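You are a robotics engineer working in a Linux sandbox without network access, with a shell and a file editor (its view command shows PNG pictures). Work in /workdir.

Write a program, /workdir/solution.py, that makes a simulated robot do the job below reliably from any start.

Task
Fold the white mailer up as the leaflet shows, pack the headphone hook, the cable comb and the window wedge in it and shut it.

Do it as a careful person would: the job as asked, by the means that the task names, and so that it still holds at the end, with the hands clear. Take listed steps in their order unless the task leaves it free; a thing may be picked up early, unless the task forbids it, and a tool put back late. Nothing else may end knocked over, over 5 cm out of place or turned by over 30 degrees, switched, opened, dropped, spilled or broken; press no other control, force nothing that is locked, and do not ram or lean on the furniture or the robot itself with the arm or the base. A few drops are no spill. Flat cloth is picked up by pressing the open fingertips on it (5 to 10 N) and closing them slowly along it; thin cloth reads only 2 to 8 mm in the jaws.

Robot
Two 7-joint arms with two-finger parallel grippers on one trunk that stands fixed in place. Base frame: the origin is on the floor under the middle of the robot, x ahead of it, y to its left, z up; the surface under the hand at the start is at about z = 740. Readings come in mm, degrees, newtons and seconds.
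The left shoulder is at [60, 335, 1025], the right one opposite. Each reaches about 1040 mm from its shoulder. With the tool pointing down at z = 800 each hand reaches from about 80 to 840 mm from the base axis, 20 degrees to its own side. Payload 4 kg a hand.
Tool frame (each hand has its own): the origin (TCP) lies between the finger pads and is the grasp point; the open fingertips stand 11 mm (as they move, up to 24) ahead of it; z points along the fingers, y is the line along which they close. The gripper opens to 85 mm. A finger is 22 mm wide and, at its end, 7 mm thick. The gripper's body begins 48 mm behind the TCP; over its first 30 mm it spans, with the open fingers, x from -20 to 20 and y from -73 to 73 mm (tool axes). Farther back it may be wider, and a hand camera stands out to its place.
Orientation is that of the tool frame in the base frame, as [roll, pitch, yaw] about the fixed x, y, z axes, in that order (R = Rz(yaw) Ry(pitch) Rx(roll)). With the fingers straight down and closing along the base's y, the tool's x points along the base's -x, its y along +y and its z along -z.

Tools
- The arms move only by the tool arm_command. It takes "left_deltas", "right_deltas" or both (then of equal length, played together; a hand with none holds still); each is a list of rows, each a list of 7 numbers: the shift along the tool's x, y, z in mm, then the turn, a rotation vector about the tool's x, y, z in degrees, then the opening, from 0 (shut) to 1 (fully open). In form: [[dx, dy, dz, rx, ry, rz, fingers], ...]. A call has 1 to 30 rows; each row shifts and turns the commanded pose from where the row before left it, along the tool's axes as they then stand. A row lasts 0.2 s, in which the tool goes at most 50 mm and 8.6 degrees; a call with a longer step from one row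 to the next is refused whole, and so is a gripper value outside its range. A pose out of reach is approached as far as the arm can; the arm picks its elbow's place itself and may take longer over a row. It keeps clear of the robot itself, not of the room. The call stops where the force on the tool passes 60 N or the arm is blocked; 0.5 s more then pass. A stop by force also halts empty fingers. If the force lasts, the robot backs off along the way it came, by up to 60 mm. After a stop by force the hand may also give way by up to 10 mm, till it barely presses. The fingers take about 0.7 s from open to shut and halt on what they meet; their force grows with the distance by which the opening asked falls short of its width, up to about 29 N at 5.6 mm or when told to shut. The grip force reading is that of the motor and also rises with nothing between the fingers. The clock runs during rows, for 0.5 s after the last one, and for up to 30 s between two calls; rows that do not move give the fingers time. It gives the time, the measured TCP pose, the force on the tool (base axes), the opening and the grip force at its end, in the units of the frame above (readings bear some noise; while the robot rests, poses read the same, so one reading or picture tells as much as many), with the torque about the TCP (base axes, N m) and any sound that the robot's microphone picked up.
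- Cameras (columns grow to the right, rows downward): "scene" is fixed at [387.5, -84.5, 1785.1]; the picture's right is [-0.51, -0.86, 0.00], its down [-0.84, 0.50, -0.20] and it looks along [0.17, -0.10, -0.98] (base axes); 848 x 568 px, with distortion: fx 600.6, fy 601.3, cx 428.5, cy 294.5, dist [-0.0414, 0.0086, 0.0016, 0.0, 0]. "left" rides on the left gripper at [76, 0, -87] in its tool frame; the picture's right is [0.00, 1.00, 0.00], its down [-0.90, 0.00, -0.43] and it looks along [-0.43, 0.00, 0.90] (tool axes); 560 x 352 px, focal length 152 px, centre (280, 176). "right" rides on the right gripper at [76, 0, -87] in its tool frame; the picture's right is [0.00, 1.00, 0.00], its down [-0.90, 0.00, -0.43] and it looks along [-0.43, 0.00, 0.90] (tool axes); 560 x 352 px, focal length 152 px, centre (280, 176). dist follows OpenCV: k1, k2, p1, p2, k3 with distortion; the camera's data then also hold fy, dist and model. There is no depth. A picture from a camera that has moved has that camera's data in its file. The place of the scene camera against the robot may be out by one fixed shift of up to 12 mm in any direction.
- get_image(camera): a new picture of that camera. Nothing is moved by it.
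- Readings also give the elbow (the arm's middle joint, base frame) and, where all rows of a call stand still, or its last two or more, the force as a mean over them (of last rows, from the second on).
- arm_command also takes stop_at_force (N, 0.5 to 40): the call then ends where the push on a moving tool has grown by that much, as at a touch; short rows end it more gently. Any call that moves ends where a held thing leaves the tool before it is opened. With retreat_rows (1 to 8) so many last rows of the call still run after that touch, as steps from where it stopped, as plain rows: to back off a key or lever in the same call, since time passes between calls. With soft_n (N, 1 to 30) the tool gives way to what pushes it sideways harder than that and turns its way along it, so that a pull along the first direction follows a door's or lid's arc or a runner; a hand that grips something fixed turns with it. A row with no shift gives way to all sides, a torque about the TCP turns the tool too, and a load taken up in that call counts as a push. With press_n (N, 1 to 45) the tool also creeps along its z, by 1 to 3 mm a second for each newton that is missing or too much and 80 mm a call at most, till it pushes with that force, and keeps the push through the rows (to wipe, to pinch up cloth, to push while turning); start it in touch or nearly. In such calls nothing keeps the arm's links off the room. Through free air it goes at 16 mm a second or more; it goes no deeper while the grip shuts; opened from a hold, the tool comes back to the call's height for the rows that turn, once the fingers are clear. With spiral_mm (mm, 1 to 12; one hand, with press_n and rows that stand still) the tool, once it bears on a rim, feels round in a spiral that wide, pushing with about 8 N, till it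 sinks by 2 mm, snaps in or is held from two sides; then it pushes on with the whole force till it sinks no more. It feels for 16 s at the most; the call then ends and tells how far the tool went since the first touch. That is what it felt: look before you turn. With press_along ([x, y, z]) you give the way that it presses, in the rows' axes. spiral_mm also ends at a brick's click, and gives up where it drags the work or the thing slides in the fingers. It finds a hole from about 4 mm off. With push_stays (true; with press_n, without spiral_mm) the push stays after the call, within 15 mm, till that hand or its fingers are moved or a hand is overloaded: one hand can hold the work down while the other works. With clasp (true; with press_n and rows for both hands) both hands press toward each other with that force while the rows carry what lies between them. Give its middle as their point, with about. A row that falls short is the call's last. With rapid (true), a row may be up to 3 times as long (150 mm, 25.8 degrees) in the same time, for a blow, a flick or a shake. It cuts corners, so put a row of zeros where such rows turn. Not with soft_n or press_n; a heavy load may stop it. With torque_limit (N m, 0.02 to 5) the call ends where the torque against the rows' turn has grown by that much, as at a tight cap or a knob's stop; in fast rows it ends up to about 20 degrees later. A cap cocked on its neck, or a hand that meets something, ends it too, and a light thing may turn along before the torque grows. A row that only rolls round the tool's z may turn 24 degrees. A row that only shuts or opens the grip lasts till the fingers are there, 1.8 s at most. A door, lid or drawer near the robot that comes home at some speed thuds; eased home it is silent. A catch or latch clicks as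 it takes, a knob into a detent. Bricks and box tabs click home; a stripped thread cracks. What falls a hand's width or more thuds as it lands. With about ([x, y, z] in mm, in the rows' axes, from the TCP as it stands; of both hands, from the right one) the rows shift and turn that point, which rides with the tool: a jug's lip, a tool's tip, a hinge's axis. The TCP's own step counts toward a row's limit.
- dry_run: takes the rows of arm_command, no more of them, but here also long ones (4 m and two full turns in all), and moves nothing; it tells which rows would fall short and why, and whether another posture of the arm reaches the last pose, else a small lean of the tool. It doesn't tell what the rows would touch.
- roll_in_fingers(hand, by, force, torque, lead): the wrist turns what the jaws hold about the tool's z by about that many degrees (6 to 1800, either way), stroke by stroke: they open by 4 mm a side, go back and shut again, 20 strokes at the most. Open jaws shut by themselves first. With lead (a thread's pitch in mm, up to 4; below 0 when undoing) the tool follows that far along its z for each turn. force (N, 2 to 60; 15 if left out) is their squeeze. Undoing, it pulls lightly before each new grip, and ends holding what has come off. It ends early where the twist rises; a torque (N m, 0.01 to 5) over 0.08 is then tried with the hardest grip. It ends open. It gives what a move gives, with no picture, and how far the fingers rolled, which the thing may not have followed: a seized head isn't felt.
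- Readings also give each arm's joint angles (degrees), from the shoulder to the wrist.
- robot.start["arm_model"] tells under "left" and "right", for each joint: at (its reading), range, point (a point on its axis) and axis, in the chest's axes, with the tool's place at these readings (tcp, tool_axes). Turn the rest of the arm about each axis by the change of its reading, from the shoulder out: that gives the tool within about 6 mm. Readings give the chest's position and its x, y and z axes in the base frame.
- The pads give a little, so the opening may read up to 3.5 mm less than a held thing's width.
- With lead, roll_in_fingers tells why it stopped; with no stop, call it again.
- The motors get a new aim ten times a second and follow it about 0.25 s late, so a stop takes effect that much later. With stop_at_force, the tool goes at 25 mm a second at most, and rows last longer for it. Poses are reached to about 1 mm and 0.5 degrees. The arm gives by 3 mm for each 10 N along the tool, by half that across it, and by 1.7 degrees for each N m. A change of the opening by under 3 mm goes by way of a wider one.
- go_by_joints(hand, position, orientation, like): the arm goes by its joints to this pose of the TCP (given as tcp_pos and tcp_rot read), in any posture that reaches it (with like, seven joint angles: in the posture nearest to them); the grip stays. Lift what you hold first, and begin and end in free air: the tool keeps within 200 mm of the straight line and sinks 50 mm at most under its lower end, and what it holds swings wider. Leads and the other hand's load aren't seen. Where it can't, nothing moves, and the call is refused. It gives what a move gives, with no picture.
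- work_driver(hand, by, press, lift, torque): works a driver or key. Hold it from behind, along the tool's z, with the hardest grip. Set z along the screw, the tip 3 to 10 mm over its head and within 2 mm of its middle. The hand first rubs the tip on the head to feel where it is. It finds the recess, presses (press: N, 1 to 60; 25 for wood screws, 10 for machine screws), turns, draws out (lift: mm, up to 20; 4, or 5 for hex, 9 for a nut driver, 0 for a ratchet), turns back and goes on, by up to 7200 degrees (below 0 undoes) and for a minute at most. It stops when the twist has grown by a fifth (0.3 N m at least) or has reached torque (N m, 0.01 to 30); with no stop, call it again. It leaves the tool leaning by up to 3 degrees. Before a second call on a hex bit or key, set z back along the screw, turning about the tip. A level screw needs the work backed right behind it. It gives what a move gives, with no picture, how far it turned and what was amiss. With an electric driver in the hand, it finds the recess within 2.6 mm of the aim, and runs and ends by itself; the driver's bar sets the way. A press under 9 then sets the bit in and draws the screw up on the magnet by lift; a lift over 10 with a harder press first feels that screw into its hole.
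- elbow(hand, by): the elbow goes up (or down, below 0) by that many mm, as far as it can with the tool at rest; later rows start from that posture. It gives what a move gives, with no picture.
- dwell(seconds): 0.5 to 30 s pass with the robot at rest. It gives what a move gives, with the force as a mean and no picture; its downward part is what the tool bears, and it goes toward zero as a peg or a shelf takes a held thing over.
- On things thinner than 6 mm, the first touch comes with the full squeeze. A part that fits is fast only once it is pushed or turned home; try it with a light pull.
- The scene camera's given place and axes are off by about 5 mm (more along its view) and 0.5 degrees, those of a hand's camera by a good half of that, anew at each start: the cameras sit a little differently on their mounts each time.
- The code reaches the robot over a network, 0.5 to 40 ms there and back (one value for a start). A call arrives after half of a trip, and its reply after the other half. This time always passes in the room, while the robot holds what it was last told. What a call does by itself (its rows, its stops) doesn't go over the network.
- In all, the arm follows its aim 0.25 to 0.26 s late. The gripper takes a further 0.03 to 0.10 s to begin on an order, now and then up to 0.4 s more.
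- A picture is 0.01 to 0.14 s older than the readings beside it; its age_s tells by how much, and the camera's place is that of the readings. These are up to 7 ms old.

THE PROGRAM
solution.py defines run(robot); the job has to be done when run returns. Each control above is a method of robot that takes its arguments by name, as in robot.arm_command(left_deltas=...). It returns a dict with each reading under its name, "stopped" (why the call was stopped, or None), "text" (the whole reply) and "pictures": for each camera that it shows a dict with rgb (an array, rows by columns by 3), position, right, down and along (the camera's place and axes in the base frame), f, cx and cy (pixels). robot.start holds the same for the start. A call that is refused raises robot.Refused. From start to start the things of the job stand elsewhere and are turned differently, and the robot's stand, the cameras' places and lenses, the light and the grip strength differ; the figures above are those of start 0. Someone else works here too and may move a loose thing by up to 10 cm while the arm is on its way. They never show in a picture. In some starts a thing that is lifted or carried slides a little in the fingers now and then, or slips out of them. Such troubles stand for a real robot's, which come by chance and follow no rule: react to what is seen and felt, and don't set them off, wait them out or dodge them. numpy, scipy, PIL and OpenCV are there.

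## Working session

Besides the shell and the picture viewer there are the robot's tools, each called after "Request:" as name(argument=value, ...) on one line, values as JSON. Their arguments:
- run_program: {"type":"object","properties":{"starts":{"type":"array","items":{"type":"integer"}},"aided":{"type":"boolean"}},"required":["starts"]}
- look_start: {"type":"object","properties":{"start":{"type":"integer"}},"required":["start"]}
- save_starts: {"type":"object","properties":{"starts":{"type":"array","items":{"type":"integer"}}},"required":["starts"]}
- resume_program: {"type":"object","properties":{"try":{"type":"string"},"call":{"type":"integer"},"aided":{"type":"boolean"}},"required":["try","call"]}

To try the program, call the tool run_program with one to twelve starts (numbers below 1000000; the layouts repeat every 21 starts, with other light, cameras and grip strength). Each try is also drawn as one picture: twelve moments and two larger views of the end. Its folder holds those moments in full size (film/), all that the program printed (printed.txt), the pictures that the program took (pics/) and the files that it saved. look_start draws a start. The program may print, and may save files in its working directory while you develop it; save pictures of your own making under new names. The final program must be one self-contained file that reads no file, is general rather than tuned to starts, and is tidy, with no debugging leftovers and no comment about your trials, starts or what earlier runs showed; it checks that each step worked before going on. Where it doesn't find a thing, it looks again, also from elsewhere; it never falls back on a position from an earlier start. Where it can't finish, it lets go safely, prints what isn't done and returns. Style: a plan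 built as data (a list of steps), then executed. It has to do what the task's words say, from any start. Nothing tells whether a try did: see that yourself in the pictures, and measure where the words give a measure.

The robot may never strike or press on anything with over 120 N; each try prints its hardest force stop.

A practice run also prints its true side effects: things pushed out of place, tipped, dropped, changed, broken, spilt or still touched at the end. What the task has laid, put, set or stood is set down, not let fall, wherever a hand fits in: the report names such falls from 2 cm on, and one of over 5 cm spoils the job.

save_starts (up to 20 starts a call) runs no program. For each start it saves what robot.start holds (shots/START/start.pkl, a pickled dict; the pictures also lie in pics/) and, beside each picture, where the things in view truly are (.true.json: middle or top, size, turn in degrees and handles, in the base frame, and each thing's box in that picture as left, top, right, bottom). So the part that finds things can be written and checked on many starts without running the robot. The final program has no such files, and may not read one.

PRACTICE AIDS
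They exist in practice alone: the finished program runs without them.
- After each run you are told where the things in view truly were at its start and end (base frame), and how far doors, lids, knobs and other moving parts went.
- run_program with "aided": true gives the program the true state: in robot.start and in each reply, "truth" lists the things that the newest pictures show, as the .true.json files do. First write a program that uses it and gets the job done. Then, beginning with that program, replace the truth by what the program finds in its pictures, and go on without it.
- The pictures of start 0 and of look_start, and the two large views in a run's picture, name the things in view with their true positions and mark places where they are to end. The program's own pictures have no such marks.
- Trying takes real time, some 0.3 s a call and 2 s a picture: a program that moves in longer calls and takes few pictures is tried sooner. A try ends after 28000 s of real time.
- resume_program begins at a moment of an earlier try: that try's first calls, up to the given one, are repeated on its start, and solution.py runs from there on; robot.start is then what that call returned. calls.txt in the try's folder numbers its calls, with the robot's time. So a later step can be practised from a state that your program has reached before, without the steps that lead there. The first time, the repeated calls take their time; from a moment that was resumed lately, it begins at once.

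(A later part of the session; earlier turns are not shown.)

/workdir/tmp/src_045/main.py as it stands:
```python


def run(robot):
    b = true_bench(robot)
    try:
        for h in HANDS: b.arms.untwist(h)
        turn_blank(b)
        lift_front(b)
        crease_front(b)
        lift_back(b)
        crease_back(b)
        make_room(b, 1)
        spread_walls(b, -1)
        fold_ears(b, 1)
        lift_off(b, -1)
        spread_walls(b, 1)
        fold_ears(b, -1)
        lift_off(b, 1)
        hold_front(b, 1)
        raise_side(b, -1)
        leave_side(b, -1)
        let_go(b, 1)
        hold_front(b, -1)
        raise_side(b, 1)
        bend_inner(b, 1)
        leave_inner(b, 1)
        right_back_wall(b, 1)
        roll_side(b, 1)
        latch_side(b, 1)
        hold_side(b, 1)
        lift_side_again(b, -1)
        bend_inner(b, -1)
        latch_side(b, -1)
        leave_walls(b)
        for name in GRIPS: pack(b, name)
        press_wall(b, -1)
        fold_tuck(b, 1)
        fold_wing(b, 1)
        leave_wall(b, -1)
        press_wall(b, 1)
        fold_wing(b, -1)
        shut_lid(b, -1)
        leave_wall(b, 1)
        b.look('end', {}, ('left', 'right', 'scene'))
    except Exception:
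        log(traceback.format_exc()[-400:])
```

```bash
cd /workdir; cat src/rig.py; cat src/main.py; cat src/dev.py
```

```text
# ---------------------------------------------------------------- moving the hands
HANDS = ('left', 'right')
WIDEST = 85.0
POSTURE = {'left': [-5, 25, -40, 82, 16, 80, 140], 'right': [-30, 33, -68, 87, 30, 82, 140]}


class GiveUp(Exception):
    """A step could not be done."""


def turn_between(a, b):
    return Rot.from_matrix(a.T @ b).as_rotvec()


class Arms:
    """Both hands. A pose is (TCP position, tool axes, gap) in the base frame."""

    def __init__(self, robot):
        self.robot, self.reply = robot, robot.start
        self.aim = {}
        for hand in HANDS:
            gap = self.gap(hand)
            self.aim[hand] = (*self.measured(hand), 0.0 if gap < 4 else min(gap, WIDEST))
        self.settled, self.clicks = dict.fromkeys(HANDS, 1), 0

    def measured(self, hand):
        return (vec(*self.reply[hand + '_tcp_pos']),
                Rot.from_euler('xyz', self.reply[hand + '_tcp_rot'], degrees=True).as_matrix())

    def gap(self, hand):
        return self.reply[hand + '_gripper_width']

    def force(self, hand):
        return vec(*self.reply[hand + '_contact_force'])

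    def cut_into_rows(self, paths, step):
        """The same number of short steps for each hand, through its poses."""
        rows, at = {hand: [] for hand in paths}, dict(self.aim)
        for i in range(max(map(len, paths.values()))):
            goal = {hand: path[min(i, len(path) - 1)] for hand, path in paths.items()}
            turns = {hand: turn_between(at[hand][1], goal[hand][1]) for hand in paths}
            count = max(1, *(int(np.ceil(max(np.linalg.norm(goal[hand][0] - at[hand][0]) / step,
                                             np.degrees(np.linalg.norm(turns[hand])) / 8.4))) for hand in paths))
            for hand in paths:
                (p, R, gap), (q, _, new_gap) = at[hand], goal[hand]
                rows[hand] += [(p + f * (q - p), R @ Rot.from_rotvec(f * turns[hand]).as_matrix(),
                                gap + f * (new_gap - gap)) for f in np.arange(1, count + 1) / count]
            at.update(goal)
        return rows

    def move(self, paths, step=40, free=False, **options):
        """Take hands through lists of poses. Returns whether a touch ended the move."""
        rows = self.cut_into_rows(paths, step)
        while any(rows.values()):
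            deltas = {}
            for hand in rows:
                deltas[hand + '_deltas'] = []
                for q, Q, gap in rows[hand][:30]:
                    p, R, _ = self.aim[hand]
                    deltas[hand + '_deltas'].append(
                        [*map(float, R.T @ (q - p)), *map(float, np.degrees(turn_between(R, Q))), gap / WIDEST])
                    self.aim[hand] = (q, Q, gap)
            self.reply = self.robot.arm_command(**deltas, **options)
            text, stopped = self.reply['text'], self.reply['stopped']
            short = 'out of reach' in text
            self.clicks += text.count('click')
            if stopped or short or 'press_n' in options:
                for hand in rows:
                    self.take_over(hand, pressing=not (stopped or short))
            if short:
                raise GiveUp('a pose is out of reach')
            done = 30
            if stopped:
                if 'left the tool' not in text:
                    if 'stop_at_force' in options:
                        return True
                    raise GiveUp('the hand met something: ' + str(stopped))
                done = int(re.search(r'row (\d+)', text).group(1))
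                rest = {hand: rows[hand][min(done, len(rows[hand]) - 1):] for hand in rows}
                rows, done = self.cut_into_rows(rest, step), 0
            rows = {hand: rows[hand][done:] for hand in rows}
        if free:
            for hand in paths:
                self.trim(hand)
        return False

    def reaches(self, hand, path):
        poses = [self.aim[hand], *path]
        rows = [[*map(float, R.T @ (q - p)), *map(float, np.degrees(turn_between(R, Q))), gap / WIDEST]
                for (p, R, _), (q, Q, gap) in zip(poses, poses[1:])]
        return 'fall short' not in self.robot.dry_run(**{hand + '_deltas': rows})['text']

    def take_over(self, hand, pressing):
        """The robot has moved its aim by itself: infer it from the pose and the force."""
        p, R = self.measured(hand)
        give = R @ ((R.T @ self.force(hand)) * vec(0.6, 0.6, 0.3)) if pressing else 0
        self.aim[hand] = (p - give, self.aim[hand][1] if pressing else R, self.aim[hand][2])
        self.settled[hand] = 0

    def trim(self, hand):
        """In free air the hand stands at its aim, give or take the servo's error."""
        self.settled[hand] += 1
        share = max(0.25, 1 / self.settled[hand])
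        (p, R), (q, Q, gap) = self.measured(hand), self.aim[hand]
        self.aim[hand] = (q + share * (p - q), Q @ Rot.from_rotvec(share * turn_between(Q, R)).as_matrix(), gap)

    def untwist(self, hand):
        """Put the arm in its posture with the elbow out and the wrist free to turn inward."""
        if self.reply[hand + '_joint angles'][6] > 0:
            return
        self.reply = self.robot.go_by_joints(hand=hand, position=self.reply[hand + '_tcp_pos'],
                                             orientation=self.reply[hand + '_tcp_rot'], like=POSTURE[hand])
        self.take_over(hand, pressing=False)

    def swing(self, hand, goal):
        """Poses up to the goal that turn about the vertical the way the wrist allows."""
        sense = 1 if hand == 'right' else -1

        def heading_and_lean(R):
            axis = np.cross(-Z, R[:, 2])
            lean = axis * np.arccos(np.clip(-R[2, 2], -1, 1)) / max(np.linalg.norm(axis), 1e-9)
            x = Rot.from_rotvec(-lean).apply(R[:, 0])
            return (sense * np.degrees(np.arctan2(x[1], -x[0])) + 70) % 360 - 70, lean

        (p, R, _), (q, Q, gap) = self.aim[hand], goal
        (a, lean_a), (b, lean_b) = heading_and_lean(R), heading_and_lean(Q)
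        poses = []
        for f in np.linspace(0, 1, 7)[1:] if abs(b - a) > 100 else [1.0]:
            heading = sense * (a + f * (b - a))
            lean = Rot.from_rotvec(lean_a + f * (lean_b - lean_a)).as_matrix()
            poses.append((p + f * (q - p), lean @ down(vec(-cos(heading), sin(heading), 0)), gap))
        return poses


class Bench:
    """The hands, named by the side of the mailer that they work on (+1, -1) and moved in its frame."""

    def __init__(self, robot):
        self.robot, self.arms = robot, Arms(robot)
        self.origin, self.axes, self.angles = np.zeros(3), np.eye(3), {}
        self.hands, self.items = {1: 'right', -1: 'left'}, {}

    def pose(self, tip, axes, gap=0.0, at=(0, 0, 0)):
        """The pose that puts the fingertips' middle, or the point `at` from it in tool axes, at `tip`."""
        R = self.axes @ axes
        return self.origin + self.axes @ vec(*tip) - R @ (Z * tip_ahead(gap) + vec(*at)), R, gap

    def shifted(self, side, shift=(0, 0, 0), gap=None):
        p, R, old_gap = self.arms.aim[self.hands[side]]
        return p + self.axes @ vec(*shift), R, old_gap if gap is None else gap

    def tip(self, side, at=(0, 0, 0)):
        hand = self.hands[side]
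        p, R = self.arms.measured(hand)
        return self.axes.T @ (p + R @ (Z * tip_ahead(self.arms.gap(hand)) + vec(*at)) - self.origin)

    def force(self, side):
        return self.axes.T @ self.arms.force(self.hands[side])

    def move(self, paths, **options):
        return self.arms.move({self.hands[side]: path for side, path in paths.items()}, **options)

    def travel(self, goals):
        self.move({side: self.arms.swing(self.hands[side], goal) for side, goal in goals.items()}, step=48, free=True)

    def push(self, side, path, newtons, direction, **options):
        """Follow a path while pushing along a direction with a steady force."""
        along = self.arms.aim[self.hands[side]][1].T @ self.axes @ unit(direction)
        self.move({side: path}, press_n=newtons, press_along=list(map(float, along)), **options)

    def touch_down(self, side, reach=16):
        if not self.move({side: [self.shifted(side, -Z * reach)]}, step=3, stop_at_force=4):
            raise GiveUp('nothing is under the fingers')

    def hold_down(self, side, newtons=25, brace=None):
        """Press on the card and keep pressing. With `brace`, the drag along it is set to so many newtons toward the front."""
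        self.push(side, [self.shifted(side)] * 6, newtons, -Z, push_stays=True)
        if brace is not None:
            shift = (self.force(side) - V * brace) * vec(0.55, 0.75, 0)
            self.push(side, [self.shifted(side, shift)] * 2, newtons, -Z, step=4, push_stays=True)


def run(robot):
    b = true_bench(robot)
    try:
        for h in HANDS: b.arms.untwist(h)
        survey(b)
        turn_blank(b)
        lift_front(b)
        crease_front(b)
        lift_back(b)
        crease_back(b)
        make_room(b, 1)
        spread_walls(b, -1)
        fold_ears(b, 1)
        lift_off(b, -1)
        spread_walls(b, 1)
        fold_ears(b, -1)
        lift_off(b, 1)
        hold_front(b, 1)
        raise_side(b, -1)
        leave_side(b, -1)
        let_go(b, 1)
        hold_front(b, -1)
        raise_side(b, 1)
        bend_inner(b, 1)
        leave_inner(b, 1)
        right_back_wall(b, 1)
        roll_side(b, 1)
        latch_side(b, 1)
        hold_side(b, 1)
        lift_side_again(b, -1)
        bend_inner(b, -1)
        latch_side(b, -1)
        leave_walls(b)
        for name in GRIPS: pack(b, name)
        press_wall(b, -1)
        fold_tuck(b, 1)
        fold_wing(b, 1)
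        leave_wall(b, -1)
        press_wall(b, 1)
        fold_wing(b, -1)
        shut_lid(b, -1)
        leave_wall(b, 1)
        b.look('end', {}, ('left', 'right', 'scene'))
    except Exception:
        log(traceback.format_exc()[-400:])


# ---------------------------------------------------------------- development hooks
import time, pickle, json, traceback
np.set_printoptions(precision=1, suppress=True, linewidth=200)
TRUE = {'front wall': 'front', 'back wall': 'back', 'lid': 'lid', 'tuck flap': 'tuck'}
for _s in ('left', 'right'):
    for _a, _b in (('front ear', 'front ear'), ('back ear', 'back ear'), ('outer wall', 'outer'), ('wall top', 'top'), ('inner wall', 'inner'), ('lid wing', 'wing')):
        TRUE[f'{_s} {_a}'] = f'{_b} {_s[0].upper()}'
def short(n): return ''.join(w[0] for w in n.split()) if ' ' in n else n[0].upper()
def log(*a): open('log.txt', 'a').write(' '.join(map(str, a)) + '\n')
class Spy:
    def __init__(s, robot):
        s.r = robot; s.start = robot.start; s.n = 0; s.th = {}; s.fresh = set(); s.b = None; s.Refused = robot.Refused; s.see(robot.start); s.t0 = time.time()
    def see(s, r):
        t = r.get('truth')
        if t is None: return
        if isinstance(t, dict): t = t.get('things', t)
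        for x in t: s.th[x['name']] = x; s.fresh.add(x['name'])
    def __getattr__(s, name):
        def call(**kw):
            r = getattr(s.r, name)(**kw)
            if name == 'dry_run':
                s.n += 1
                if 'every row' not in r['text']: log('DRY', r['text'][:120])
                return r
            s.n += 1; s.see(r)
            if name != 'get_image' and s.b is not None and s.b.hands:
                import sys
                f = sys._getframe(1)
                while f.f_code.co_name in ('move', 'push', 'travel', '<dictcomp>', 'hold_down', 'touch_down') and f.f_back: f = f.f_back
                b = s.b; old = b.arms.reply; b.arms.reply = r
                o = f"{s.n} {f.f_code.co_name[:12]} t={r['time_s']:.0f}"
                for side, h in b.hands.items():
                    if h + '_deltas' in kw or name != 'arm_command':
                        o += f" |{'+' if side > 0 else '-'} {b.tip(side)} e{b.axes.T @ (b.arms.measured(h)[0] - b.arms.aim[h][0])} F{b.force(side)} g{b.arms.gap(h):.0f}"
                b.arms.reply = old
                extra = [l for l in r['text'].split('\n') if not l.startswith(('left_', 'right_', 'time_s', 'chest', 'left joints', 'right joints'))]
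                log(' '.join(o.split()), *[e[:18] if e.startswith('stopped in row') and 'as much' in e else e for e in extra])
            return r
        return call
def true_look(b, label='', expect={}, cams=('left', 'right', 'scene'), place=True):
    b.angles.update(expect); prior = dict(b.angles), b.origin.copy(), b.axes.copy(); s = b.robot; s.fresh = set(); pics = {}
    for c in cams: pics[c] = s.get_image(camera=c)['pictures'][c]
    m = s.th['white mailer']
    for k, v in TRUE.items():
        if 'white mailer ' + k in s.fresh: b.angles[v] = s.th['white mailer ' + k]['now']
    log(s.n, 'LOOK', label, ' '.join(f"{short(v)}={b.angles[v]:.0f}" for k, v in TRUE.items() if 'white mailer ' + k in s.fresh and abs(b.angles[v]) > 1.5), '|', m['centre'], m['yaw'], m['tilt'], '' if 'white mailer' in s.fresh else 'STALE', '?' + ','.join(short(v) for k, v in TRUE.items() if 'white mailer ' + k not in s.fresh and abs(b.angles.get(v, 0)) > 5), f'({time.time() - s.t0:.0f}s)')
    pickle.dump(dict(pics=pics, prior=prior, label=label, truth={k: s.th[k] for k in s.fresh}, angles=dict(b.angles), reply={k: v for k, v in b.arms.reply.items() if k.startswith(('left_', 'right_'))}), open(f'look{s.n:03d}.pkl', 'wb'))
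    if place: true_place(b)
def true_place(b):
    m = b.robot.th['white mailer']; b.origin = vec(*m['centre'][:2], 739.8); b.axes = rot(Z, m['yaw'])
def true_bench(robot, n=0):
    spy = Spy(robot); spy.n = n; b = Bench(spy); spy.b = b
    if 'white mailer' not in spy.th:
        for c in ('left', 'right', 'scene'): spy.get_image(camera=c)
    true_place(b)
    return b
Bench.look = true_look
def peek(b, label):
    old = dict(b.angles); true_look(b, label, cams=('left', 'right'), place=False); b.angles = old
Bench.peek = peek
def true_find(b, name):
    if (type(b.robot.r).__name__ == 'Fake') and name in b.items: return
    if not (type(b.robot.r).__name__ == 'Fake'):
        b.robot.fresh = set()
        for c in ('left', 'scene') if 'comb' in name else ('right', 'scene'):
            r = b.robot.get_image(camera=c)
            pickle.dump(dict(pics=r['pictures'], truth=r['truth'], reply={k: v for k, v in b.arms.reply.items() if k.startswith(('left_', 'right_'))}), open(f'find{b.robot.n:03d}.pkl', 'wb'))
            if name in b.robot.fresh: break
        t = b.robot.th[name]; log('FIND', name, t['centre'], t['yaw'], t['tilt'], name in b.robot.fresh)
    for n in GRIPS:
        if n in b.robot.th and (n == name or n not in b.items) and np.linalg.norm(vec(*b.robot.th[n]["centre"]) - b.origin) > 100: t = b.robot.th[n]; b.items[n] = (vec(*t['centre']), rot(Z, t['yaw']))
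Bench.find = true_find
```

```bash
cd /workdir; sed -n 1,420p src/steps.py
```

```text
# ---------------------------------------------------------------- folding
def named(panel, side):
    return f"{panel} {'R' if side > 0 else 'L'}"


def drag(b, middle, heading, pivot, radius):
    """Both hands press lightly on the card and take it one stroke toward a place and a heading of its u axis."""
    turn = np.clip((heading - np.degrees(np.arctan2(b.axes[1, 0], b.axes[0, 0])) + 180) % 360 - 180, -56, 56)
    start, goal = b.origin + b.axes @ pivot, vec(*middle[:2], b.origin[2])
    spoke = b.axes @ U if radius > 120 else rot(Z, -turn / 2) @ -V

    def pose(side, share, height):
        R = down(vec(-cos(30), side * sin(30), 0), 0, -side * 15)
        tip = start + share * (goal - start) + rot(Z, share * turn) @ spoke * side * radius + Z * height
        return tip - R @ Z * tip_ahead(0), R, 0.0

    b.travel({side: pose(side, 0, 110) for side in b.hands})
    b.move({side: [pose(side, 0, 12)] for side in b.hands}, free=True)
    for side in b.hands:
        b.move({side: [b.shifted(side, -Z * 14)]}, step=3, stop_at_force=3)
    depth = {side: b.tip(side)[2] - 2.5 for side in b.hands}
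    b.move({side: [pose(side, share, depth[side]) for share in np.linspace(0, 1, 9)] for side in b.hands}, step=12)
    b.move({side: [pose(side, 1, 25), pose(side, 1, 110)] for side in b.hands}, free=True)
    b.origin, b.axes = goal - rot(Z, turn) @ b.axes @ pivot, rot(Z, turn) @ b.axes
    b.look('dragged')


def survey(b):
    middle = b.origin + b.axes @ V * 50
    for heading in (0, 90, 180):
        goals = {}
        for side in b.hands:
            R = down(vec(-cos(heading), side * sin(heading), 0), 0, 0)
            tip = vec(min(middle[0] + 70 * cos(heading), 620), middle[1] - side * (135 + 40 * sin(heading)), b.origin[2] + 110)
            goals[side] = tip - R @ Z * tip_ahead(WIDEST), R, WIDEST
        b.travel(goals)
        b.look('survey')


def turn_blank(b):
    pivot = vec(0, 45, 0)
    middle = b.origin + b.axes @ pivot - vec(45, 0, 0)
    while b.axes[1, 0] > -cos(33):
        drag(b, middle, -90, pivot, 95)


def ready(b, side, gap=0.0):
    """A pose beside the mailer from which the hand's camera sees it."""
    return b.pose((side * 215, -75, 170), down(-side * U - V, side * 15, -10), gap)


def lift_front(b):
    s = b.pusher = -1 if (b.origin - b.axes @ V * 120)[1] < 0 else 1
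    u, lifter, holder, at = s * 28, down(-V, 0, 1), down(V, -s * 22, 2), (-11, 0, 0)
    b.travel({-s: b.pose((-s * 40, 30, 110), holder), s: b.pose((s * 70, -115, 110), lifter)})
    b.move({-s: [b.pose((u, 18, 50), holder), b.pose((u, 18, 14), holder)],
            s: [b.pose((u, -116, 40), lifter), b.pose((u, -105, 11), lifter, at=at)]}, free=True)
    b.look('at the front')
    b.hold_down(-s, 28, 8)
    b.touch_down(s)
    low = b.tip(s, at)[2] - 3.0
    b.move({s: [b.shifted(s, Z * 3), b.shifted(s, (0, -24, 3)), b.pose((u, -129, low), lifter, at=at)]}, step=12)
    if not b.move({s: [b.shifted(s, V * 20)]}, step=2, stop_at_force=4):
        raise GiveUp('the front edge is not there')
    b.push(s, [b.shifted(s, V * min(row, 4)) for row in range(1, 9)], 16, V)
    edge = b.tip(s, at)[1]
    for start, end in ((0, 21), (21, 48)):
        b.push(s, [b.shifted(s, 63 * vec(0, cos(start) - cos(a), sin(a) - sin(start))) for a in span(start, end, 3)], 16, V)
        b.peek('lifting')
        if b.tip(s, at)[1] > edge + 63 * (1 - cos(end)) + 9:
            break
    b.move({s: [b.shifted(s, (0, -28, -2)), b.shifted(s, (0, -54, -8))]}, free=True)
    b.move({-s: [b.shifted(-s, (0, 5, 26)), b.pose((u, 40, 20), holder)]}, free=True)
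    b.look('front lifted', {'front': 20})
    if b.angles['front'] < 12:
        raise GiveUp('the front wall did not come up')


def crease_front(b, over=144, hold=6):
    s = b.pusher
    u, wedge, holder, at = s * 28, down(-V, 0, -20), down(V, -s * 22, 2), (-11, 0, 0)

    def path(angles, slack=0):
        tips = [spot({'front': a}, 'front', u, -102.4) if a >= 70 else
                spot({'front': a}, 'front', u, -119.4) - 17 * vec(0, -sin(20), cos(20)) for a in angles]
        return [b.pose(np.maximum(tip - V * slack, (-999, -999, 10.5)), wedge, at=at) for tip in tips]

    b.move({-s: [b.pose((u, 40, 14), holder)], s: path([15], 14)}, free=True)
    b.hold_down(-s)
    b.move({s: path(span(20, over, 9))})
    b.robot.dwell(seconds=hold)
    b.peek('front over')
    b.move({s: path(span(over, 90, 12)) + path([80], 14)})
    b.angles['front'] = 84
    b.move({-s: [b.shifted(-s, (0, 0, 25)), b.shifted(-s, (-s * 58, -10, 100))],
            s: [b.shifted(s, (0, -10, 25)), b.shifted(s, (s * 120, -10, 80))]}, free=True)
    b.look('front done')


def grip_front(b, side, lean, other):
    """The hand takes the front wall between its fingers and sets it upright."""
    axes, top = down(-side * U, side * lean), -56.4 - 45 * cos(b.angles['front'])
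    b.travel({side: b.pose((side * 42, top, 100), axes, 45), -side: other})
    b.move({side: [b.pose((side * 42, top, 26), axes, 45)]}, free=True)
    b.move({side: [b.pose((side * 42, np.interp(gap, [12, 45], [-56.4, top]), 26), axes, gap) for gap in (32, 20, 8, 0, 0)]})
    b.angles['front'] = 90


def release_front(b, side):
    axes = b.axes.T @ b.arms.aim[b.hands[side]][1]
    b.move({side: [b.shifted(side, Z * 3, 14), b.shifted(side, Z * 8, 36), b.shifted(side, Z * 8 - axes @ Z * 70, 36)]}, free=True)


def carried(b, side, turn, pivot, shift=(0, 0, 0)):
    """The hand's pose after a turn about a point and a shift, both in the mailer's frame."""
    p, R, gap = b.arms.aim[b.hands[side]]
    turn, pivot = b.axes @ turn @ b.axes.T, b.origin + b.axes @ vec(*pivot)
    return pivot + turn @ (p - pivot) + b.axes @ vec(*shift), turn @ R, gap


def slide(b, side, x):
    """The hand slides the mailer by its front wall till it stands square before the robot, at this distance."""
    turn = -90 - np.degrees(np.arctan2(b.axes[1, 0], b.axes[0, 0]))
    shift = b.axes.T @ (vec(x, np.clip(b.origin[1], -15, 15), b.origin[2]) - b.origin)
    if abs(turn) > 3 or np.linalg.norm(shift) > 8:
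        b.move({side: [carried(b, side, rot(Z, f * turn), (0, 0, 0), f * shift) for f in np.linspace(0, 1, 8)]}, step=20)
        b.origin, b.axes = b.origin + b.axes @ shift, rot(Z, turn) @ b.axes
    b.look('slid')


def under_lid(b, s, angle, load=1.0):
    """The pose in which the shut fingers, coming from the side, bear on the lid's outer face."""
    axes = down(-s * U, s * np.interp(angle, [30, 90], [62, 52]), np.interp(angle, [20, 90, 140], [-5, 22, 12]))
    return b.pose(against({'back': angle, 'lid': 6 * load}, 'lid', s * 66, 163, axes), axes)


def lift_back(b, up_to=84):
    s = b.pusher
    axes, holder = down(-s * U, s * 62, -5), down(s * U, -s * 20, -15)
    grip_front(b, -s, -10, ready(b, s))
    slide(b, -s, np.clip(545, b.origin[0] - 70, b.origin[0] - 10 - 40 * abs(b.axes[0, 0])))
    b.travel({s: b.pose((s * 200, 130, 110), axes)})
    level = b.shifted(-s)
    b.move({-s: [carried(b, -s, rot(-s * V, a), (-s * 160, 0, 0)) for a in (6, 12, 18)],
            s: [b.pose((s * 175, 160, 70), axes)]})
    b.peek('tilted')
    b.move({s: [b.pose((s * 140, 162, 52), axes), b.pose((s * 66, 165, 17), axes)]}, step=25)
    b.move({-s: [carried(b, -s, rot(s * V, 7), (-s * 160, 0, 0))]}, step=10)
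    release_front(b, -s)
    b.peek('on finger')
    b.move({-s: [b.pose((-s * 30, 5, 110), holder), b.pose((-s * 30, 5, 40), holder)]})
    b.move({-s: [b.pose((-s * 30, 5, 10), holder)]}, step=8)
    b.hold_down(-s, 22)
    b.peek('held')
    b.move({s: [under_lid(b, s, a) for a in span(20, up_to, 8)]})
    b.peek('back up')
    b.move({s: [under_lid(b, s, a, np.interp(a, [44, up_to], [0, 1])) for a in span(up_to, 36, 12)]})
    b.angles['back'] = 44
    b.move({-s: [b.shifted(-s, (0, 0, 25)), b.shifted(-s, (-s * 30, -10, 100))]}, free=True)
    b.look('back lifted')
    if b.angles['back'] < 28:
        raise GiveUp('the back wall did not come up')


def crease_back(b, over=158, hold=8):
    s = b.pusher
    holder = down(s * U, -s * 40, 0)
    b.move({-s: [b.pose((-s * 180, 0, 100), holder, WIDEST), b.pose((-s * 180, 0, 19), holder, WIDEST)]}, free=True)
    b.hold_down(-s)
    b.move({s: [under_lid(b, s, a, np.interp(a, [44, 84], [0, 1])) for a in span(40, over, 8)]})
    b.robot.dwell(seconds=hold)
    b.peek('back over')
    b.move({s: [under_lid(b, s, a, np.interp(a, [85, over], [0, 1])) for a in span(over, 70, 12)]})
    b.angles.update(back=84, lid=11)
    b.move({-s: [b.shifted(-s, (0, 0, 25)), b.shifted(-s, (0, -20, 130)), ready(b, -s)],
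            s: [b.shifted(s, (s * 100, 20, 40)), b.shifted(s, (s * 140, -70, 70)), ready(b, s)]}, step=48, free=True)
    b.look('back done')


def make_room(b, side):
    """With the lid off the table there is room to slide the mailer out to where both hands work best."""
    if b.origin[0] < 532:
        grip_front(b, side, 27, ready(b, -side))
        slide(b, side, 552)
        let_go(b, side)


def hold_front(b, side):
    """The hand grips the front wall and presses the mailer on the table by it."""
    grip_front(b, side, 27, ready(b, -side))
    slide(b, side, max(b.origin[0], 535))
    b.level = b.shifted(side)
    b.move({side: [b.shifted(side, -Z * 5)]})


def let_go(b, side):
    release_front(b, side)
    b.travel({side: ready(b, side), -side: ready(b, -side)})


def spread_walls(b, s):
    """The open hand presses on the floor; its knuckles keep the front and back walls, and so the wings, leaning outward."""
    axes = down(-s * U, s * 22)
    b.travel({s: b.pose((s * 45, -25, 115), axes, 80), -s: ready(b, -s)})
    b.move({s: [b.pose((s * 45, 4, 95), axes, 80), b.pose((s * 45, 4, 16), axes, 80)]}, step=25, free=True)
    b.hold_down(s, 16)
    b.angles.update(front=min(b.angles['front'], 75), back=66)
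    b.look('spread')


def lift_off(b, s):
    b.move({s: [b.shifted(s, Z * 20), b.shifted(s, (s * 10, -4, 85)), b.shifted(s, (s * 20, -35, 115))]}, free=True)
    b.travel({s: ready(b, s), -s: ready(b, -s)})


def right_back_wall(b, s):
    """Push the back wall upright by the lid."""
    first = under_lid(b, s, 46, 0)
    outside = (first[0] + b.axes @ vec(s * 110, 0, 45), *first[1:])
    b.travel({s: outside})
    b.move({s: [first]}, free=True)
    b.move({s: [under_lid(b, s, a, 0.5) for a in span(60, 93, 8)]})
    b.move({s: [under_lid(b, s, 64, 0), outside, ready(b, s)]}, step=48, free=True)
    b.angles['back'] = 88
    b.look('back upright')


# For each ear, by its angle: the height of the push, the camera's turn toward the middle, the lean along u and v.
EAR_SWEEPS = {'back ear': ([0, 40, 80, 160], [28, 24, 20, 20], [30] * 4, [57, 57, 52, 36], [18, 6, -18, -24]),
              'front ear': ([0, 60, 110, 150], [24, 22, 22, 22], [17, 6, 0, 0], [32, 32, 32, 28], [-28, -20, -10, 0])}


def ear_pose(b, side, ear, angle, shift=(0, 0, 0)):
    height, turn, lean_u, lean_v = (np.interp(angle, EAR_SWEEPS[ear][0], row) for row in EAR_SWEEPS[ear][1:])
    axes = down(-V * cos(turn) - side * U * sin(turn), side * lean_u, lean_v)
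    name, v = named(ear, side), (56.4 + height) * (1 if ear == 'back ear' else -1)
    tip = against({**b.angles, name: angle}, name, side * (90 + np.interp(angle, [0, 60], [42, 38])), v, axes)
    return b.pose(tip + vec(*shift), axes)


def fold_ears(b, side, over=160):
    for ear, back in (('back ear', 1), ('front ear', -1)):
        name = named(ear, side)
        first = min(0, b.angles.get(name, 0))
        path = [ear_pose(b, side, ear, first, (side * 75, back * 10, 60)),
                ear_pose(b, side, ear, first, (side * 30, back * 16, 5)),
                ear_pose(b, side, ear, first, (0, back * 14, 0))]
        b.move({side: path}, free=True)
        b.move({side: [ear_pose(b, side, ear, a) for a in span(first, over, 12)]})
        b.robot.dwell(seconds=2)
        b.peek(ear + ' over')
        b.move({side: [ear_pose(b, side, ear, a) for a in span(over, 80, 20)]})
        b.angles[name] = 90
        b.move({side: [ear_pose(b, side, ear, 80, (side * 45, 0, 35))]}, free=True)
    b.move({side: [b.shifted(side, (side * 20, 0, 70))]}, free=True)
    b.look('ears done')


def side_angles(side, outer, bend=0.0):
    top = np.interp(bend, [0, 30, 90, 140, 180], [0, 15, 63, 50, 65])
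    return {named('outer', side): outer, named('top', side): top, named('inner', side): bend - top}


def pincer(b, s, inner_tip, lean, gap, back=6):
    """The open hand astride a side wall, given by the inner finger's tip."""
    axes = down(-V, s * lean, -back)
    return b.pose(inner_tip + s * gap / 2 * vec(cos(lean), 0, -s * sin(lean)), axes, gap)


def astride(b, s, bend, leaning=0.0):
    """One finger bears on the inner wall, the other keeps the outer wall upright."""
    lean = np.interp(bend, [52, 90, 135, 172], [25, 22, 14, 0])
    tip = spot(side_angles(s, 90, bend), named('inner', s), s * 209, 2 + 36 * leaning, -np.interp(bend, [52, 100], [3, 0]))
    return pincer(b, s, tip + Z * 3 * leaning, lean, max(0, np.interp(bend, [52, 100], [116, 96]) - s * tip[0]) / cos(lean), 6 + 27 * leaning)


def under_side(b, s, outer, bend):
    """The shut fingers bear on the inner wall's outer face."""
    turn, lean, back = (np.interp(bend, [16, 52], ends) for ends in ([90, 0], [55, 25], [0, -6]))
    axes = down(-V * cos(turn) - s * U * sin(turn), s * lean, back)
    return b.pose(against(side_angles(s, outer, bend), named('inner', s), s * 206, 0, axes), axes)


def raise_side(b, s):
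    axes = down(-s * U, s * 55, 0)
    b.travel({s: b.pose((s * 280, -5, 100), axes)})
    b.move({-s: [b.level]})
    b.move({-s: [carried(b, -s, rot(-s * V, a), (-s * 105, 0, 0)) for a in (4, 8, 11)],
            s: [b.pose((s * 258, -5, 55), axes)]}, step=20)
    b.move({s: [b.pose((s * 204, -5, 22), axes)]}, step=20)
    b.move({-s: [(b.level[0] - Z * 5, *b.level[1:])], s: [under_side(b, s, 16, 8)]}, step=8)
    b.move({s: [under_side(b, s, a, 14) for a in span(20, 90, 8)]})


def leave_side(b, s):
    b.robot.dwell(seconds=3)
    b.move({s: [under_side(b, s, 70, 5), under_side(b, s, 40, 0)]})
    b.angles.update(side_angles(s, 48))
    b.move({s: [b.shifted(s, (s * 45, 0, 10)), b.shifted(s, (s * 55, -50, 70)), ready(b, s)]}, free=True)
    b.look('side done')


def bend_inner(b, s):
    b.move({s: [under_side(b, s, 90, a) for a in span(16, 52, 4)]})
    b.peek('bent')
    b.move({s: [astride(b, s, 52)] * 2}, step=8)
    b.peek('opened')
    b.move({s: [astride(b, s, a) for a in span(59, 140, 7)]})


def leave_inner(b, s):
    b.robot.dwell(seconds=3)
    b.peek('half down')
    b.move({s: [astride(b, s, 115), pincer(b, s, vec(s * 48, 0, 75), 20, 80), pincer(b, s, vec(s * 85, 0, 125), 25, 80)]}, step=12)
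    b.angles.update(side_angles(s, 50, 100))
    b.move({s: [b.shifted(s, (s * 50, -20, 30)), ready(b, s)]}, free=True)
    b.look('inner bent')


def roll_side(b, s):
    def pushing(outer):
        lean, gap = np.interp(outer, [45, 90], [55, 20]), np.interp(outer, [45, 90], [80, 56])
        tip = spot(side_angles(s, outer), named('outer', s), s * 135, 0, -1)
        return pincer(b, s, tip - s * gap * vec(cos(lean), 0, -s * sin(lean)), lean, gap)

    first = pushing(45)
    b.travel({s: (first[0] + b.axes @ vec(s * 60, 0, 40), *first[1:])})
    b.move({s: [(first[0] + b.axes @ vec(s * 30, 0, 0), *first[1:])]}, free=True)
    b.move({s: [pushing(a) for a in span(45, 90, 8)]}, step=15)
    b.peek('pushed up')
    b.move({s: [astride(b, s, a) for a in span(105, 140, 7)]})


def lift_side_again(b, s):
    first = under_side(b, s, 28, 0)
    b.travel({s: (first[0] + b.axes @ vec(s * 70, 0, 25), *first[1:])})
    b.move({s: [first]}, free=True)
    b.move({s: [under_side(b, s, a, np.interp(a, [45, 65], [0, 14])) for a in span(35, 90, 8)]})
    b.peek('up again')


def latch_side(b, s):
    """Astride the doubled wall, the hand leans back and its palm presses the wall's top down till the tabs click."""
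    axes, clicks = down(-V, 0, -33), b.arms.clicks
    b.peek('half down')
    b.move({s: [astride(b, s, a, np.interp(a, [140, 158], [0, 1])) for a in span(143, 176, 3)]})
    b.peek('down')
    b.move({s: [b.pose((s * 90.3, 41, 20), axes, 12), b.pose((s * 90.3, 41, 12), axes, 12), b.pose((s * 90.3, 41, 12), axes, 6)]}, step=5)
    for newtons in (24, 35, 41, 45):
        b.push(s, [b.shifted(s)] * 8, newtons, -Z, push_stays=True)
        if newtons > 30 and b.arms.clicks >= clicks + 2:
            break
    b.move({s: [b.shifted(s, gap=30)] * 2})
    b.angles.update({named(panel, s): 90 for panel in ('outer', 'top', 'inner')})
    b.move({s: [b.pose((s * 90.3, 33, 30), axes, 30)]}, step=8, free=True)
    b.look('latched')


def hold_side(b, s):
    """The hand that is astride a side wall grips it, keeping the lid back with its body; the other lets go."""
    b.move({s: [b.pose((s * 90.3, 24, 32), down(-V, 0, 0), gap) for gap in (30, 0, 0)]}, step=10)
    release_front(b, -s)
    b.travel({-s: ready(b, -s)})
    b.look('side held')


def leave_walls(b):
    b.move({s: [b.shifted(s, gap=30), b.shifted(s, (0, -15, 15), 30), b.shifted(s, (0, -40, 65), 30)] for s in b.hands}, free=True)
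    b.travel({s: ready(b, s) for s in b.hands})
    b.look('walls done')


# ---------------------------------------------------------------- packing
# name: (point and width of the grip across it, of the grip along it, its place in the mailer along u)
GRIPS = {'window wedge': ((-10, -2.6), 27, (0, -10), 70, 53),
         'cable comb': ((0, 0), 26, (0, 0), 68, -53),
         'headphone hook': ((6, 0), 40, (0, 10), 70, 0)}


def shoulder(b, side):
    return vec(60, -side * 335 if b.hands[1] == 'right' else side * 335, 1025)


def clear_of_mailer(b, pose):
    """The least distance between the hand and the mailer that stands with its lid up."""
    p, R, gap = pose
    balls = np.array([(0, s * y, z, r) for s in (1, -1) for y, z, r in ((gap / 2 + 26, -15, 15), (52, -55, 24))]
                     + [(0, 0, -90, 42), (0, 0, -170, 50), (80, 0, -95, 28), (45, 0, -170, 45)], float)
    at = (p + balls[:, :3] @ R.T - b.origin) @ b.axes
    blocks = (((-95, -58, 0), (95, 62, 66)), ((-136, 45, 66), (136, 70, 170)), ((-80, 40, 170), (80, 75, 230)))
    return min((np.linalg.norm(at - np.clip(at, *block), axis=1) - balls[:, 3]).min() for block in blocks)


def grasp_pose(b, side, name, choices):
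    """The first pose round the thing, of these (lengthwise, lean toward the camera), that is free and in reach."""
    middle, axes = b.items[name]
    for lengthwise, lean in choices:
        point, width = GRIPS[name][2:4] if lengthwise else GRIPS[name][:2]
        tip = middle + axes @ vec(*point, 0)
        tip[2] = b.origin[2] + 3.5 + 11 * sin(abs(lean))
        toward = (shoulder(b, side) - tip) * vec(1, 1, 0)
        first = axes @ (V if lengthwise else U)
        for camera in sorted((first, -first), key=lambda way: -way @ toward):
            heading = np.degrees(np.arctan2(-side * np.cross(toward, camera)[2], toward @ camera))
            R = rot(np.cross(Z, camera), lean) @ down(camera)
            pose = tip - R @ Z * tip_ahead(width), R, width
            above = pose[0] - R @ Z * 110, R, width
            if (not -160 < heading < -22 and np.linalg.norm(tip - 330 * R @ Z + Z * 50 - shoulder(b, side)) < 724
                    and min(clear_of_mailer(b, pose), clear_of_mailer(b, above)) > 4
                    and b.arms.reaches(b.hands[side], b.arms.swing(b.hands[side], above) + [pose])):
                return pose
    return None


def pick(b, side, pose):
    p, R, width = pose
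    wide = min(WIDEST, width + 30)
    b.travel({side: (p - R @ Z * 110, R, wide)})
```

```bash
cd /workdir; sed -n 420,600p src/steps.py
```

```text
    b.travel({side: (p - R @ Z * 110, R, wide)})
    b.peek('above')
    b.move({side: [(p - R @ Z * 40, R, wide)]}, step=25, free=True)
    b.peek('near')
    b.move({side: [(p, R, wide)]}, step=25, free=True)
    b.move({side: [(p, R, width + 4), (p, R, 0.0), (p, R, 0.0)]})
    b.move({side: [(p + Z * 40, R, 0.0)]}, step=20)
    if b.arms.gap(b.hands[side]) < 8:
        raise GiveUp('it is not in the fingers')


def set_down(b, side, pose):
    """Lower the held thing along the last stretch till it stands, and open the fingers a little."""
    p, R, _ = pose
    b.move({side: [(p + Z * 7, R, 0.0)]}, step=20)
    b.move({side: [(p - Z * 4, R, 0.0)]}, step=3, stop_at_force=3)
    gap = min(WIDEST, b.arms.gap(b.hands[side]) + 11)
    b.move({side: [b.shifted(side, Z * 1, gap)] * 2})
    b.move({side: [b.shifted(side, b.axes.T @ R @ Z * -20), b.shifted(side, b.axes.T @ R @ Z * -110)]}, free=True)


def bring_near(b, side, name):
    """Set a thing that lies too far off for a plain grip down nearer to the shoulder."""
    middle, axes = b.items[name]
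    toward = (shoulder(b, side) - middle) * vec(1, 1, 0)
    pose = grasp_pose(b, side, name, [(lengthwise, sign * lean) for lean in range(0, 50, 8)
                                      for lengthwise in (False, True) for sign in (1, -1)])
    if pose is None:
        raise GiveUp(f'the {name} is out of reach')
    others = [place for other, (place, _) in b.items.items() if other != name]
    spots = [middle + toward - rot(Z, turn) @ unit(toward) * r for r in (670, 630, 590) for turn in (0, -5, 5, -10, 10)]
    shift = max(spots, key=lambda p: min(110, np.linalg.norm(p - b.origin) - 110, *(np.linalg.norm(p - q) for q in others))) - middle
    pick(b, side, pose)
    b.move({side: [(pose[0] + shift + Z * 40, pose[1], 0.0)]})
    set_down(b, side, (pose[0] + shift, *pose[1:]))
    b.items[name] = (middle + shift, axes)


def pack(b, name):
    b.find(name)
    side = 1 if (b.items[name][0] - b.origin) @ b.axes @ U > 0 else -1
    plain = [(False, lean) for lean in (10, 0, 20)]
    pose = grasp_pose(b, side, name, plain)
    if pose is None:
        bring_near(b, side, name)
        b.find(name)
        pose = grasp_pose(b, side, name, plain)
    p, R, width = pose
    middle, lean, u = b.items[name][0], np.degrees(np.arccos(-R[2, 2])), GRIPS[name][4]
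    tilt = -np.sign(u) * 22
    axes = rot(V, tilt) @ down(-V, 0, -lean)
    along = (p + R @ Z * tip_ahead(width) - middle) @ unit(R[:, 0] * vec(1, 1, 0))
    goal = b.pose((u, lean / 3 - 4 - along, CARD + 3.5 + 11 * sin(lean) + (width / 2 + 2) * sin(abs(tilt))), axes, width)
    pick(b, side, (p, R, width))
    b.move({side: [(p - R @ Z * 110, R, 0.0)]})
    b.peek('lifted')
    b.travel({side: (goal[0] + b.axes @ vec(side * 170 - u, -25, 100), b.axes @ down(-V, 0, -lean), 0.0)})
    b.move({side: [(goal[0] + b.axes @ vec(0, -25, 100), goal[1], 0.0), (goal[0] + b.axes @ vec(0, -4, 60), goal[1], 0.0)]}, free=True)
    set_down(b, side, goal)
    b.travel({side: ready(b, side)})
    del b.items[name]
    b.look('packed')


# ---------------------------------------------------------------- shutting
def press_wall(b, s):
    """The shut fingers, leaning clear of the lid's way, press on a side wall's top."""
    axes = down(-V, s * 35, -8)
    b.travel({s: b.pose((s * 135, -15, 110), axes), -s: ready(b, -s)})
    b.move({s: [b.pose((s * 94, -5, 80), axes), b.pose((s * 86.5, -5, 72), axes)]}, step=20, free=True)
    b.hold_down(s, 22, 0)
    b.look('wall pressed')


def leave_wall(b, s):
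    b.move({s: [b.shifted(s, (s * 5, 0, 14)), b.shifted(s, (s * 60, -15, 40)), ready(b, s)]}, free=True)


def on_tuck(b, s, lid, tuck, gap=0.0, off=0.0):
    """The fingers round the tuck flap's corner, from the side."""
    angles = {**b.angles, 'lid': lid, 'tuck': tuck}
    x, z = vec(-s * sin(25), cos(25), 0), vec(-s * cos(25), -sin(25), 0)
    axes = placements(angles)['tuck'][0] @ np.stack([x, np.cross(z, x), z], 1)
    return b.pose(spot(angles, 'tuck', s * 54, 257, CARD / 2) - axes @ Z * off, axes, gap)


def fold_tuck(b, s, over=114):
    lid = b.angles['lid']
    b.travel({s: on_tuck(b, s, lid, 0, 50, 90)})
    b.move({s: [on_tuck(b, s, lid, 0, 50)]}, step=25, free=True)
    b.move({s: [on_tuck(b, s, lid, 0, gap) for gap in (25, 0, 0)]})
    b.peek('tuck held')
    b.move({s: [on_tuck(b, s, lid - np.interp(a, [50, over], [0, 11]), a) for a in span(0, over, 8)]})
    b.robot.dwell(seconds=2)
    b.peek('tuck over')
    b.move({s: [on_tuck(b, s, lid - np.interp(a, [62, over], [0, 11]), a) for a in span(over, 62, 8)]})
    b.move({s: [on_tuck(b, s, lid, 62, 30), on_tuck(b, s, lid, 62, 30), on_tuck(b, s, lid, 62, 30, 90)]}, free=True)
    b.angles['tuck'] = 62
    b.look('tuck done')


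def wing_pose(b, s, angle, giving, shift=(0, 0, 0)):
    """The shut fingers on the wing's outer face. The lid gives way: forward at first, backward at last."""
    axes, angles = down(-V, s * 50, np.interp(angle, [0, 90, 170], [12, -12, -42])), {**b.angles, named('wing', s): angle}
    if giving:
        angles.update(back=np.interp(angle, [70, 150], [91, 87]), lid=np.interp(angle, [50, 160], [17, 0]))
    return b.pose(against(angles, named('wing', s), s * 123, 178, axes) + vec(*shift), axes)


def fold_wing(b, s, over=170):
    b.travel({s: wing_pose(b, s, 0, False, (s * 75, 22, 20))})
    b.move({s: [wing_pose(b, s, 0, False, (0, 22, 0))]}, free=True)
    b.move({s: [wing_pose(b, s, a, True) for a in span(12, over, 12)]})
    b.robot.dwell(seconds=3)
    b.peek('wing over')
    b.move({s: [wing_pose(b, s, a, True) for a in span(over, 85, 20)] + [wing_pose(b, s, 85, True, (s * 50, -10, 10)), ready(b, s)]}, free=True)
    b.angles[named('wing', s)] = 95
    b.look('wing done')


def on_lid(b, s, lid, back, gap=80, lean=0, tuck=None, shift=(0, 0, 0)):
    """The open hand over the lid's edge: its far fingertip bears on the lid, so far `back` from the tuck flap.
    With an angle for that flap, the near fingertip bears on it."""
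    angles = {'back': 91, 'lid': lid, 'tuck': tuck or 0}
    far = spot(angles, 'lid', s * 12, 228.7 - back)
    if tuck:
        across = far - spot(angles, 'tuck', s * 12, 268)
        gap, lean = np.linalg.norm(across), np.degrees(np.arctan2(across[2], across[1]))
    return b.pose(far - gap / 2 * vec(0, cos(lean), sin(lean)) + vec(*shift), down(-s * U, 0, -lean), gap)


def shut_lid(b, s):
    lid = b.angles['lid'] + b.angles['back'] - 91
    b.travel({s: on_lid(b, s, lid, 22, 84, 8, shift=(s * 60, 8, 80))})
    b.move({s: [on_lid(b, s, lid, 22, 84, 8, shift=(0, 8, 70)), on_lid(b, s, lid, 22, 84, 8, shift=(0, 10, 0))]}, step=25, free=True)
    b.move({s: [on_lid(b, s, a, np.interp(a, [20, 51], [22, 15]), 84, np.interp(a, [20, 51], [8, -3])) for a in span(lid, 51, 5)]})
    b.move({s: [on_lid(b, s, 51, 15, gap, -3) for gap in (70, 54)]})
    b.peek('lid half down')
    b.move({s: [on_lid(b, s, 51, np.interp(a, [55, 118], [15, 36]), tuck=a) for a in span(55, 118, 5)]})
    b.peek('tuck in')
    b.move({s: [on_lid(b, s, a, 36, tuck=118) for a in span(51, 66, 3)]})
    b.peek('entered')
    b.move({s: [on_lid(b, s, a, 36, gap, lean) for a, gap, lean in ((66, 46, 28), (67, 54, 18), (68, 62, 10))]})
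    b.peek('freed')
    b.move({s: [on_lid(b, s, a, 36, 62, np.interp(a, [68, 80], [10, 3])) for a in span(70, 91, 3)]})
    b.robot.dwell(seconds=5)
    b.peek('down')
    b.move({s: [b.shifted(s, Z * 4), b.shifted(s, Z * 10), b.shifted(s, Z * 20), b.shifted(s, (s * 30, -10, 90)), ready(b, s)]}, free=True)
    b.angles.update(lid=90, tuck=90)
    b.look('shut')
```

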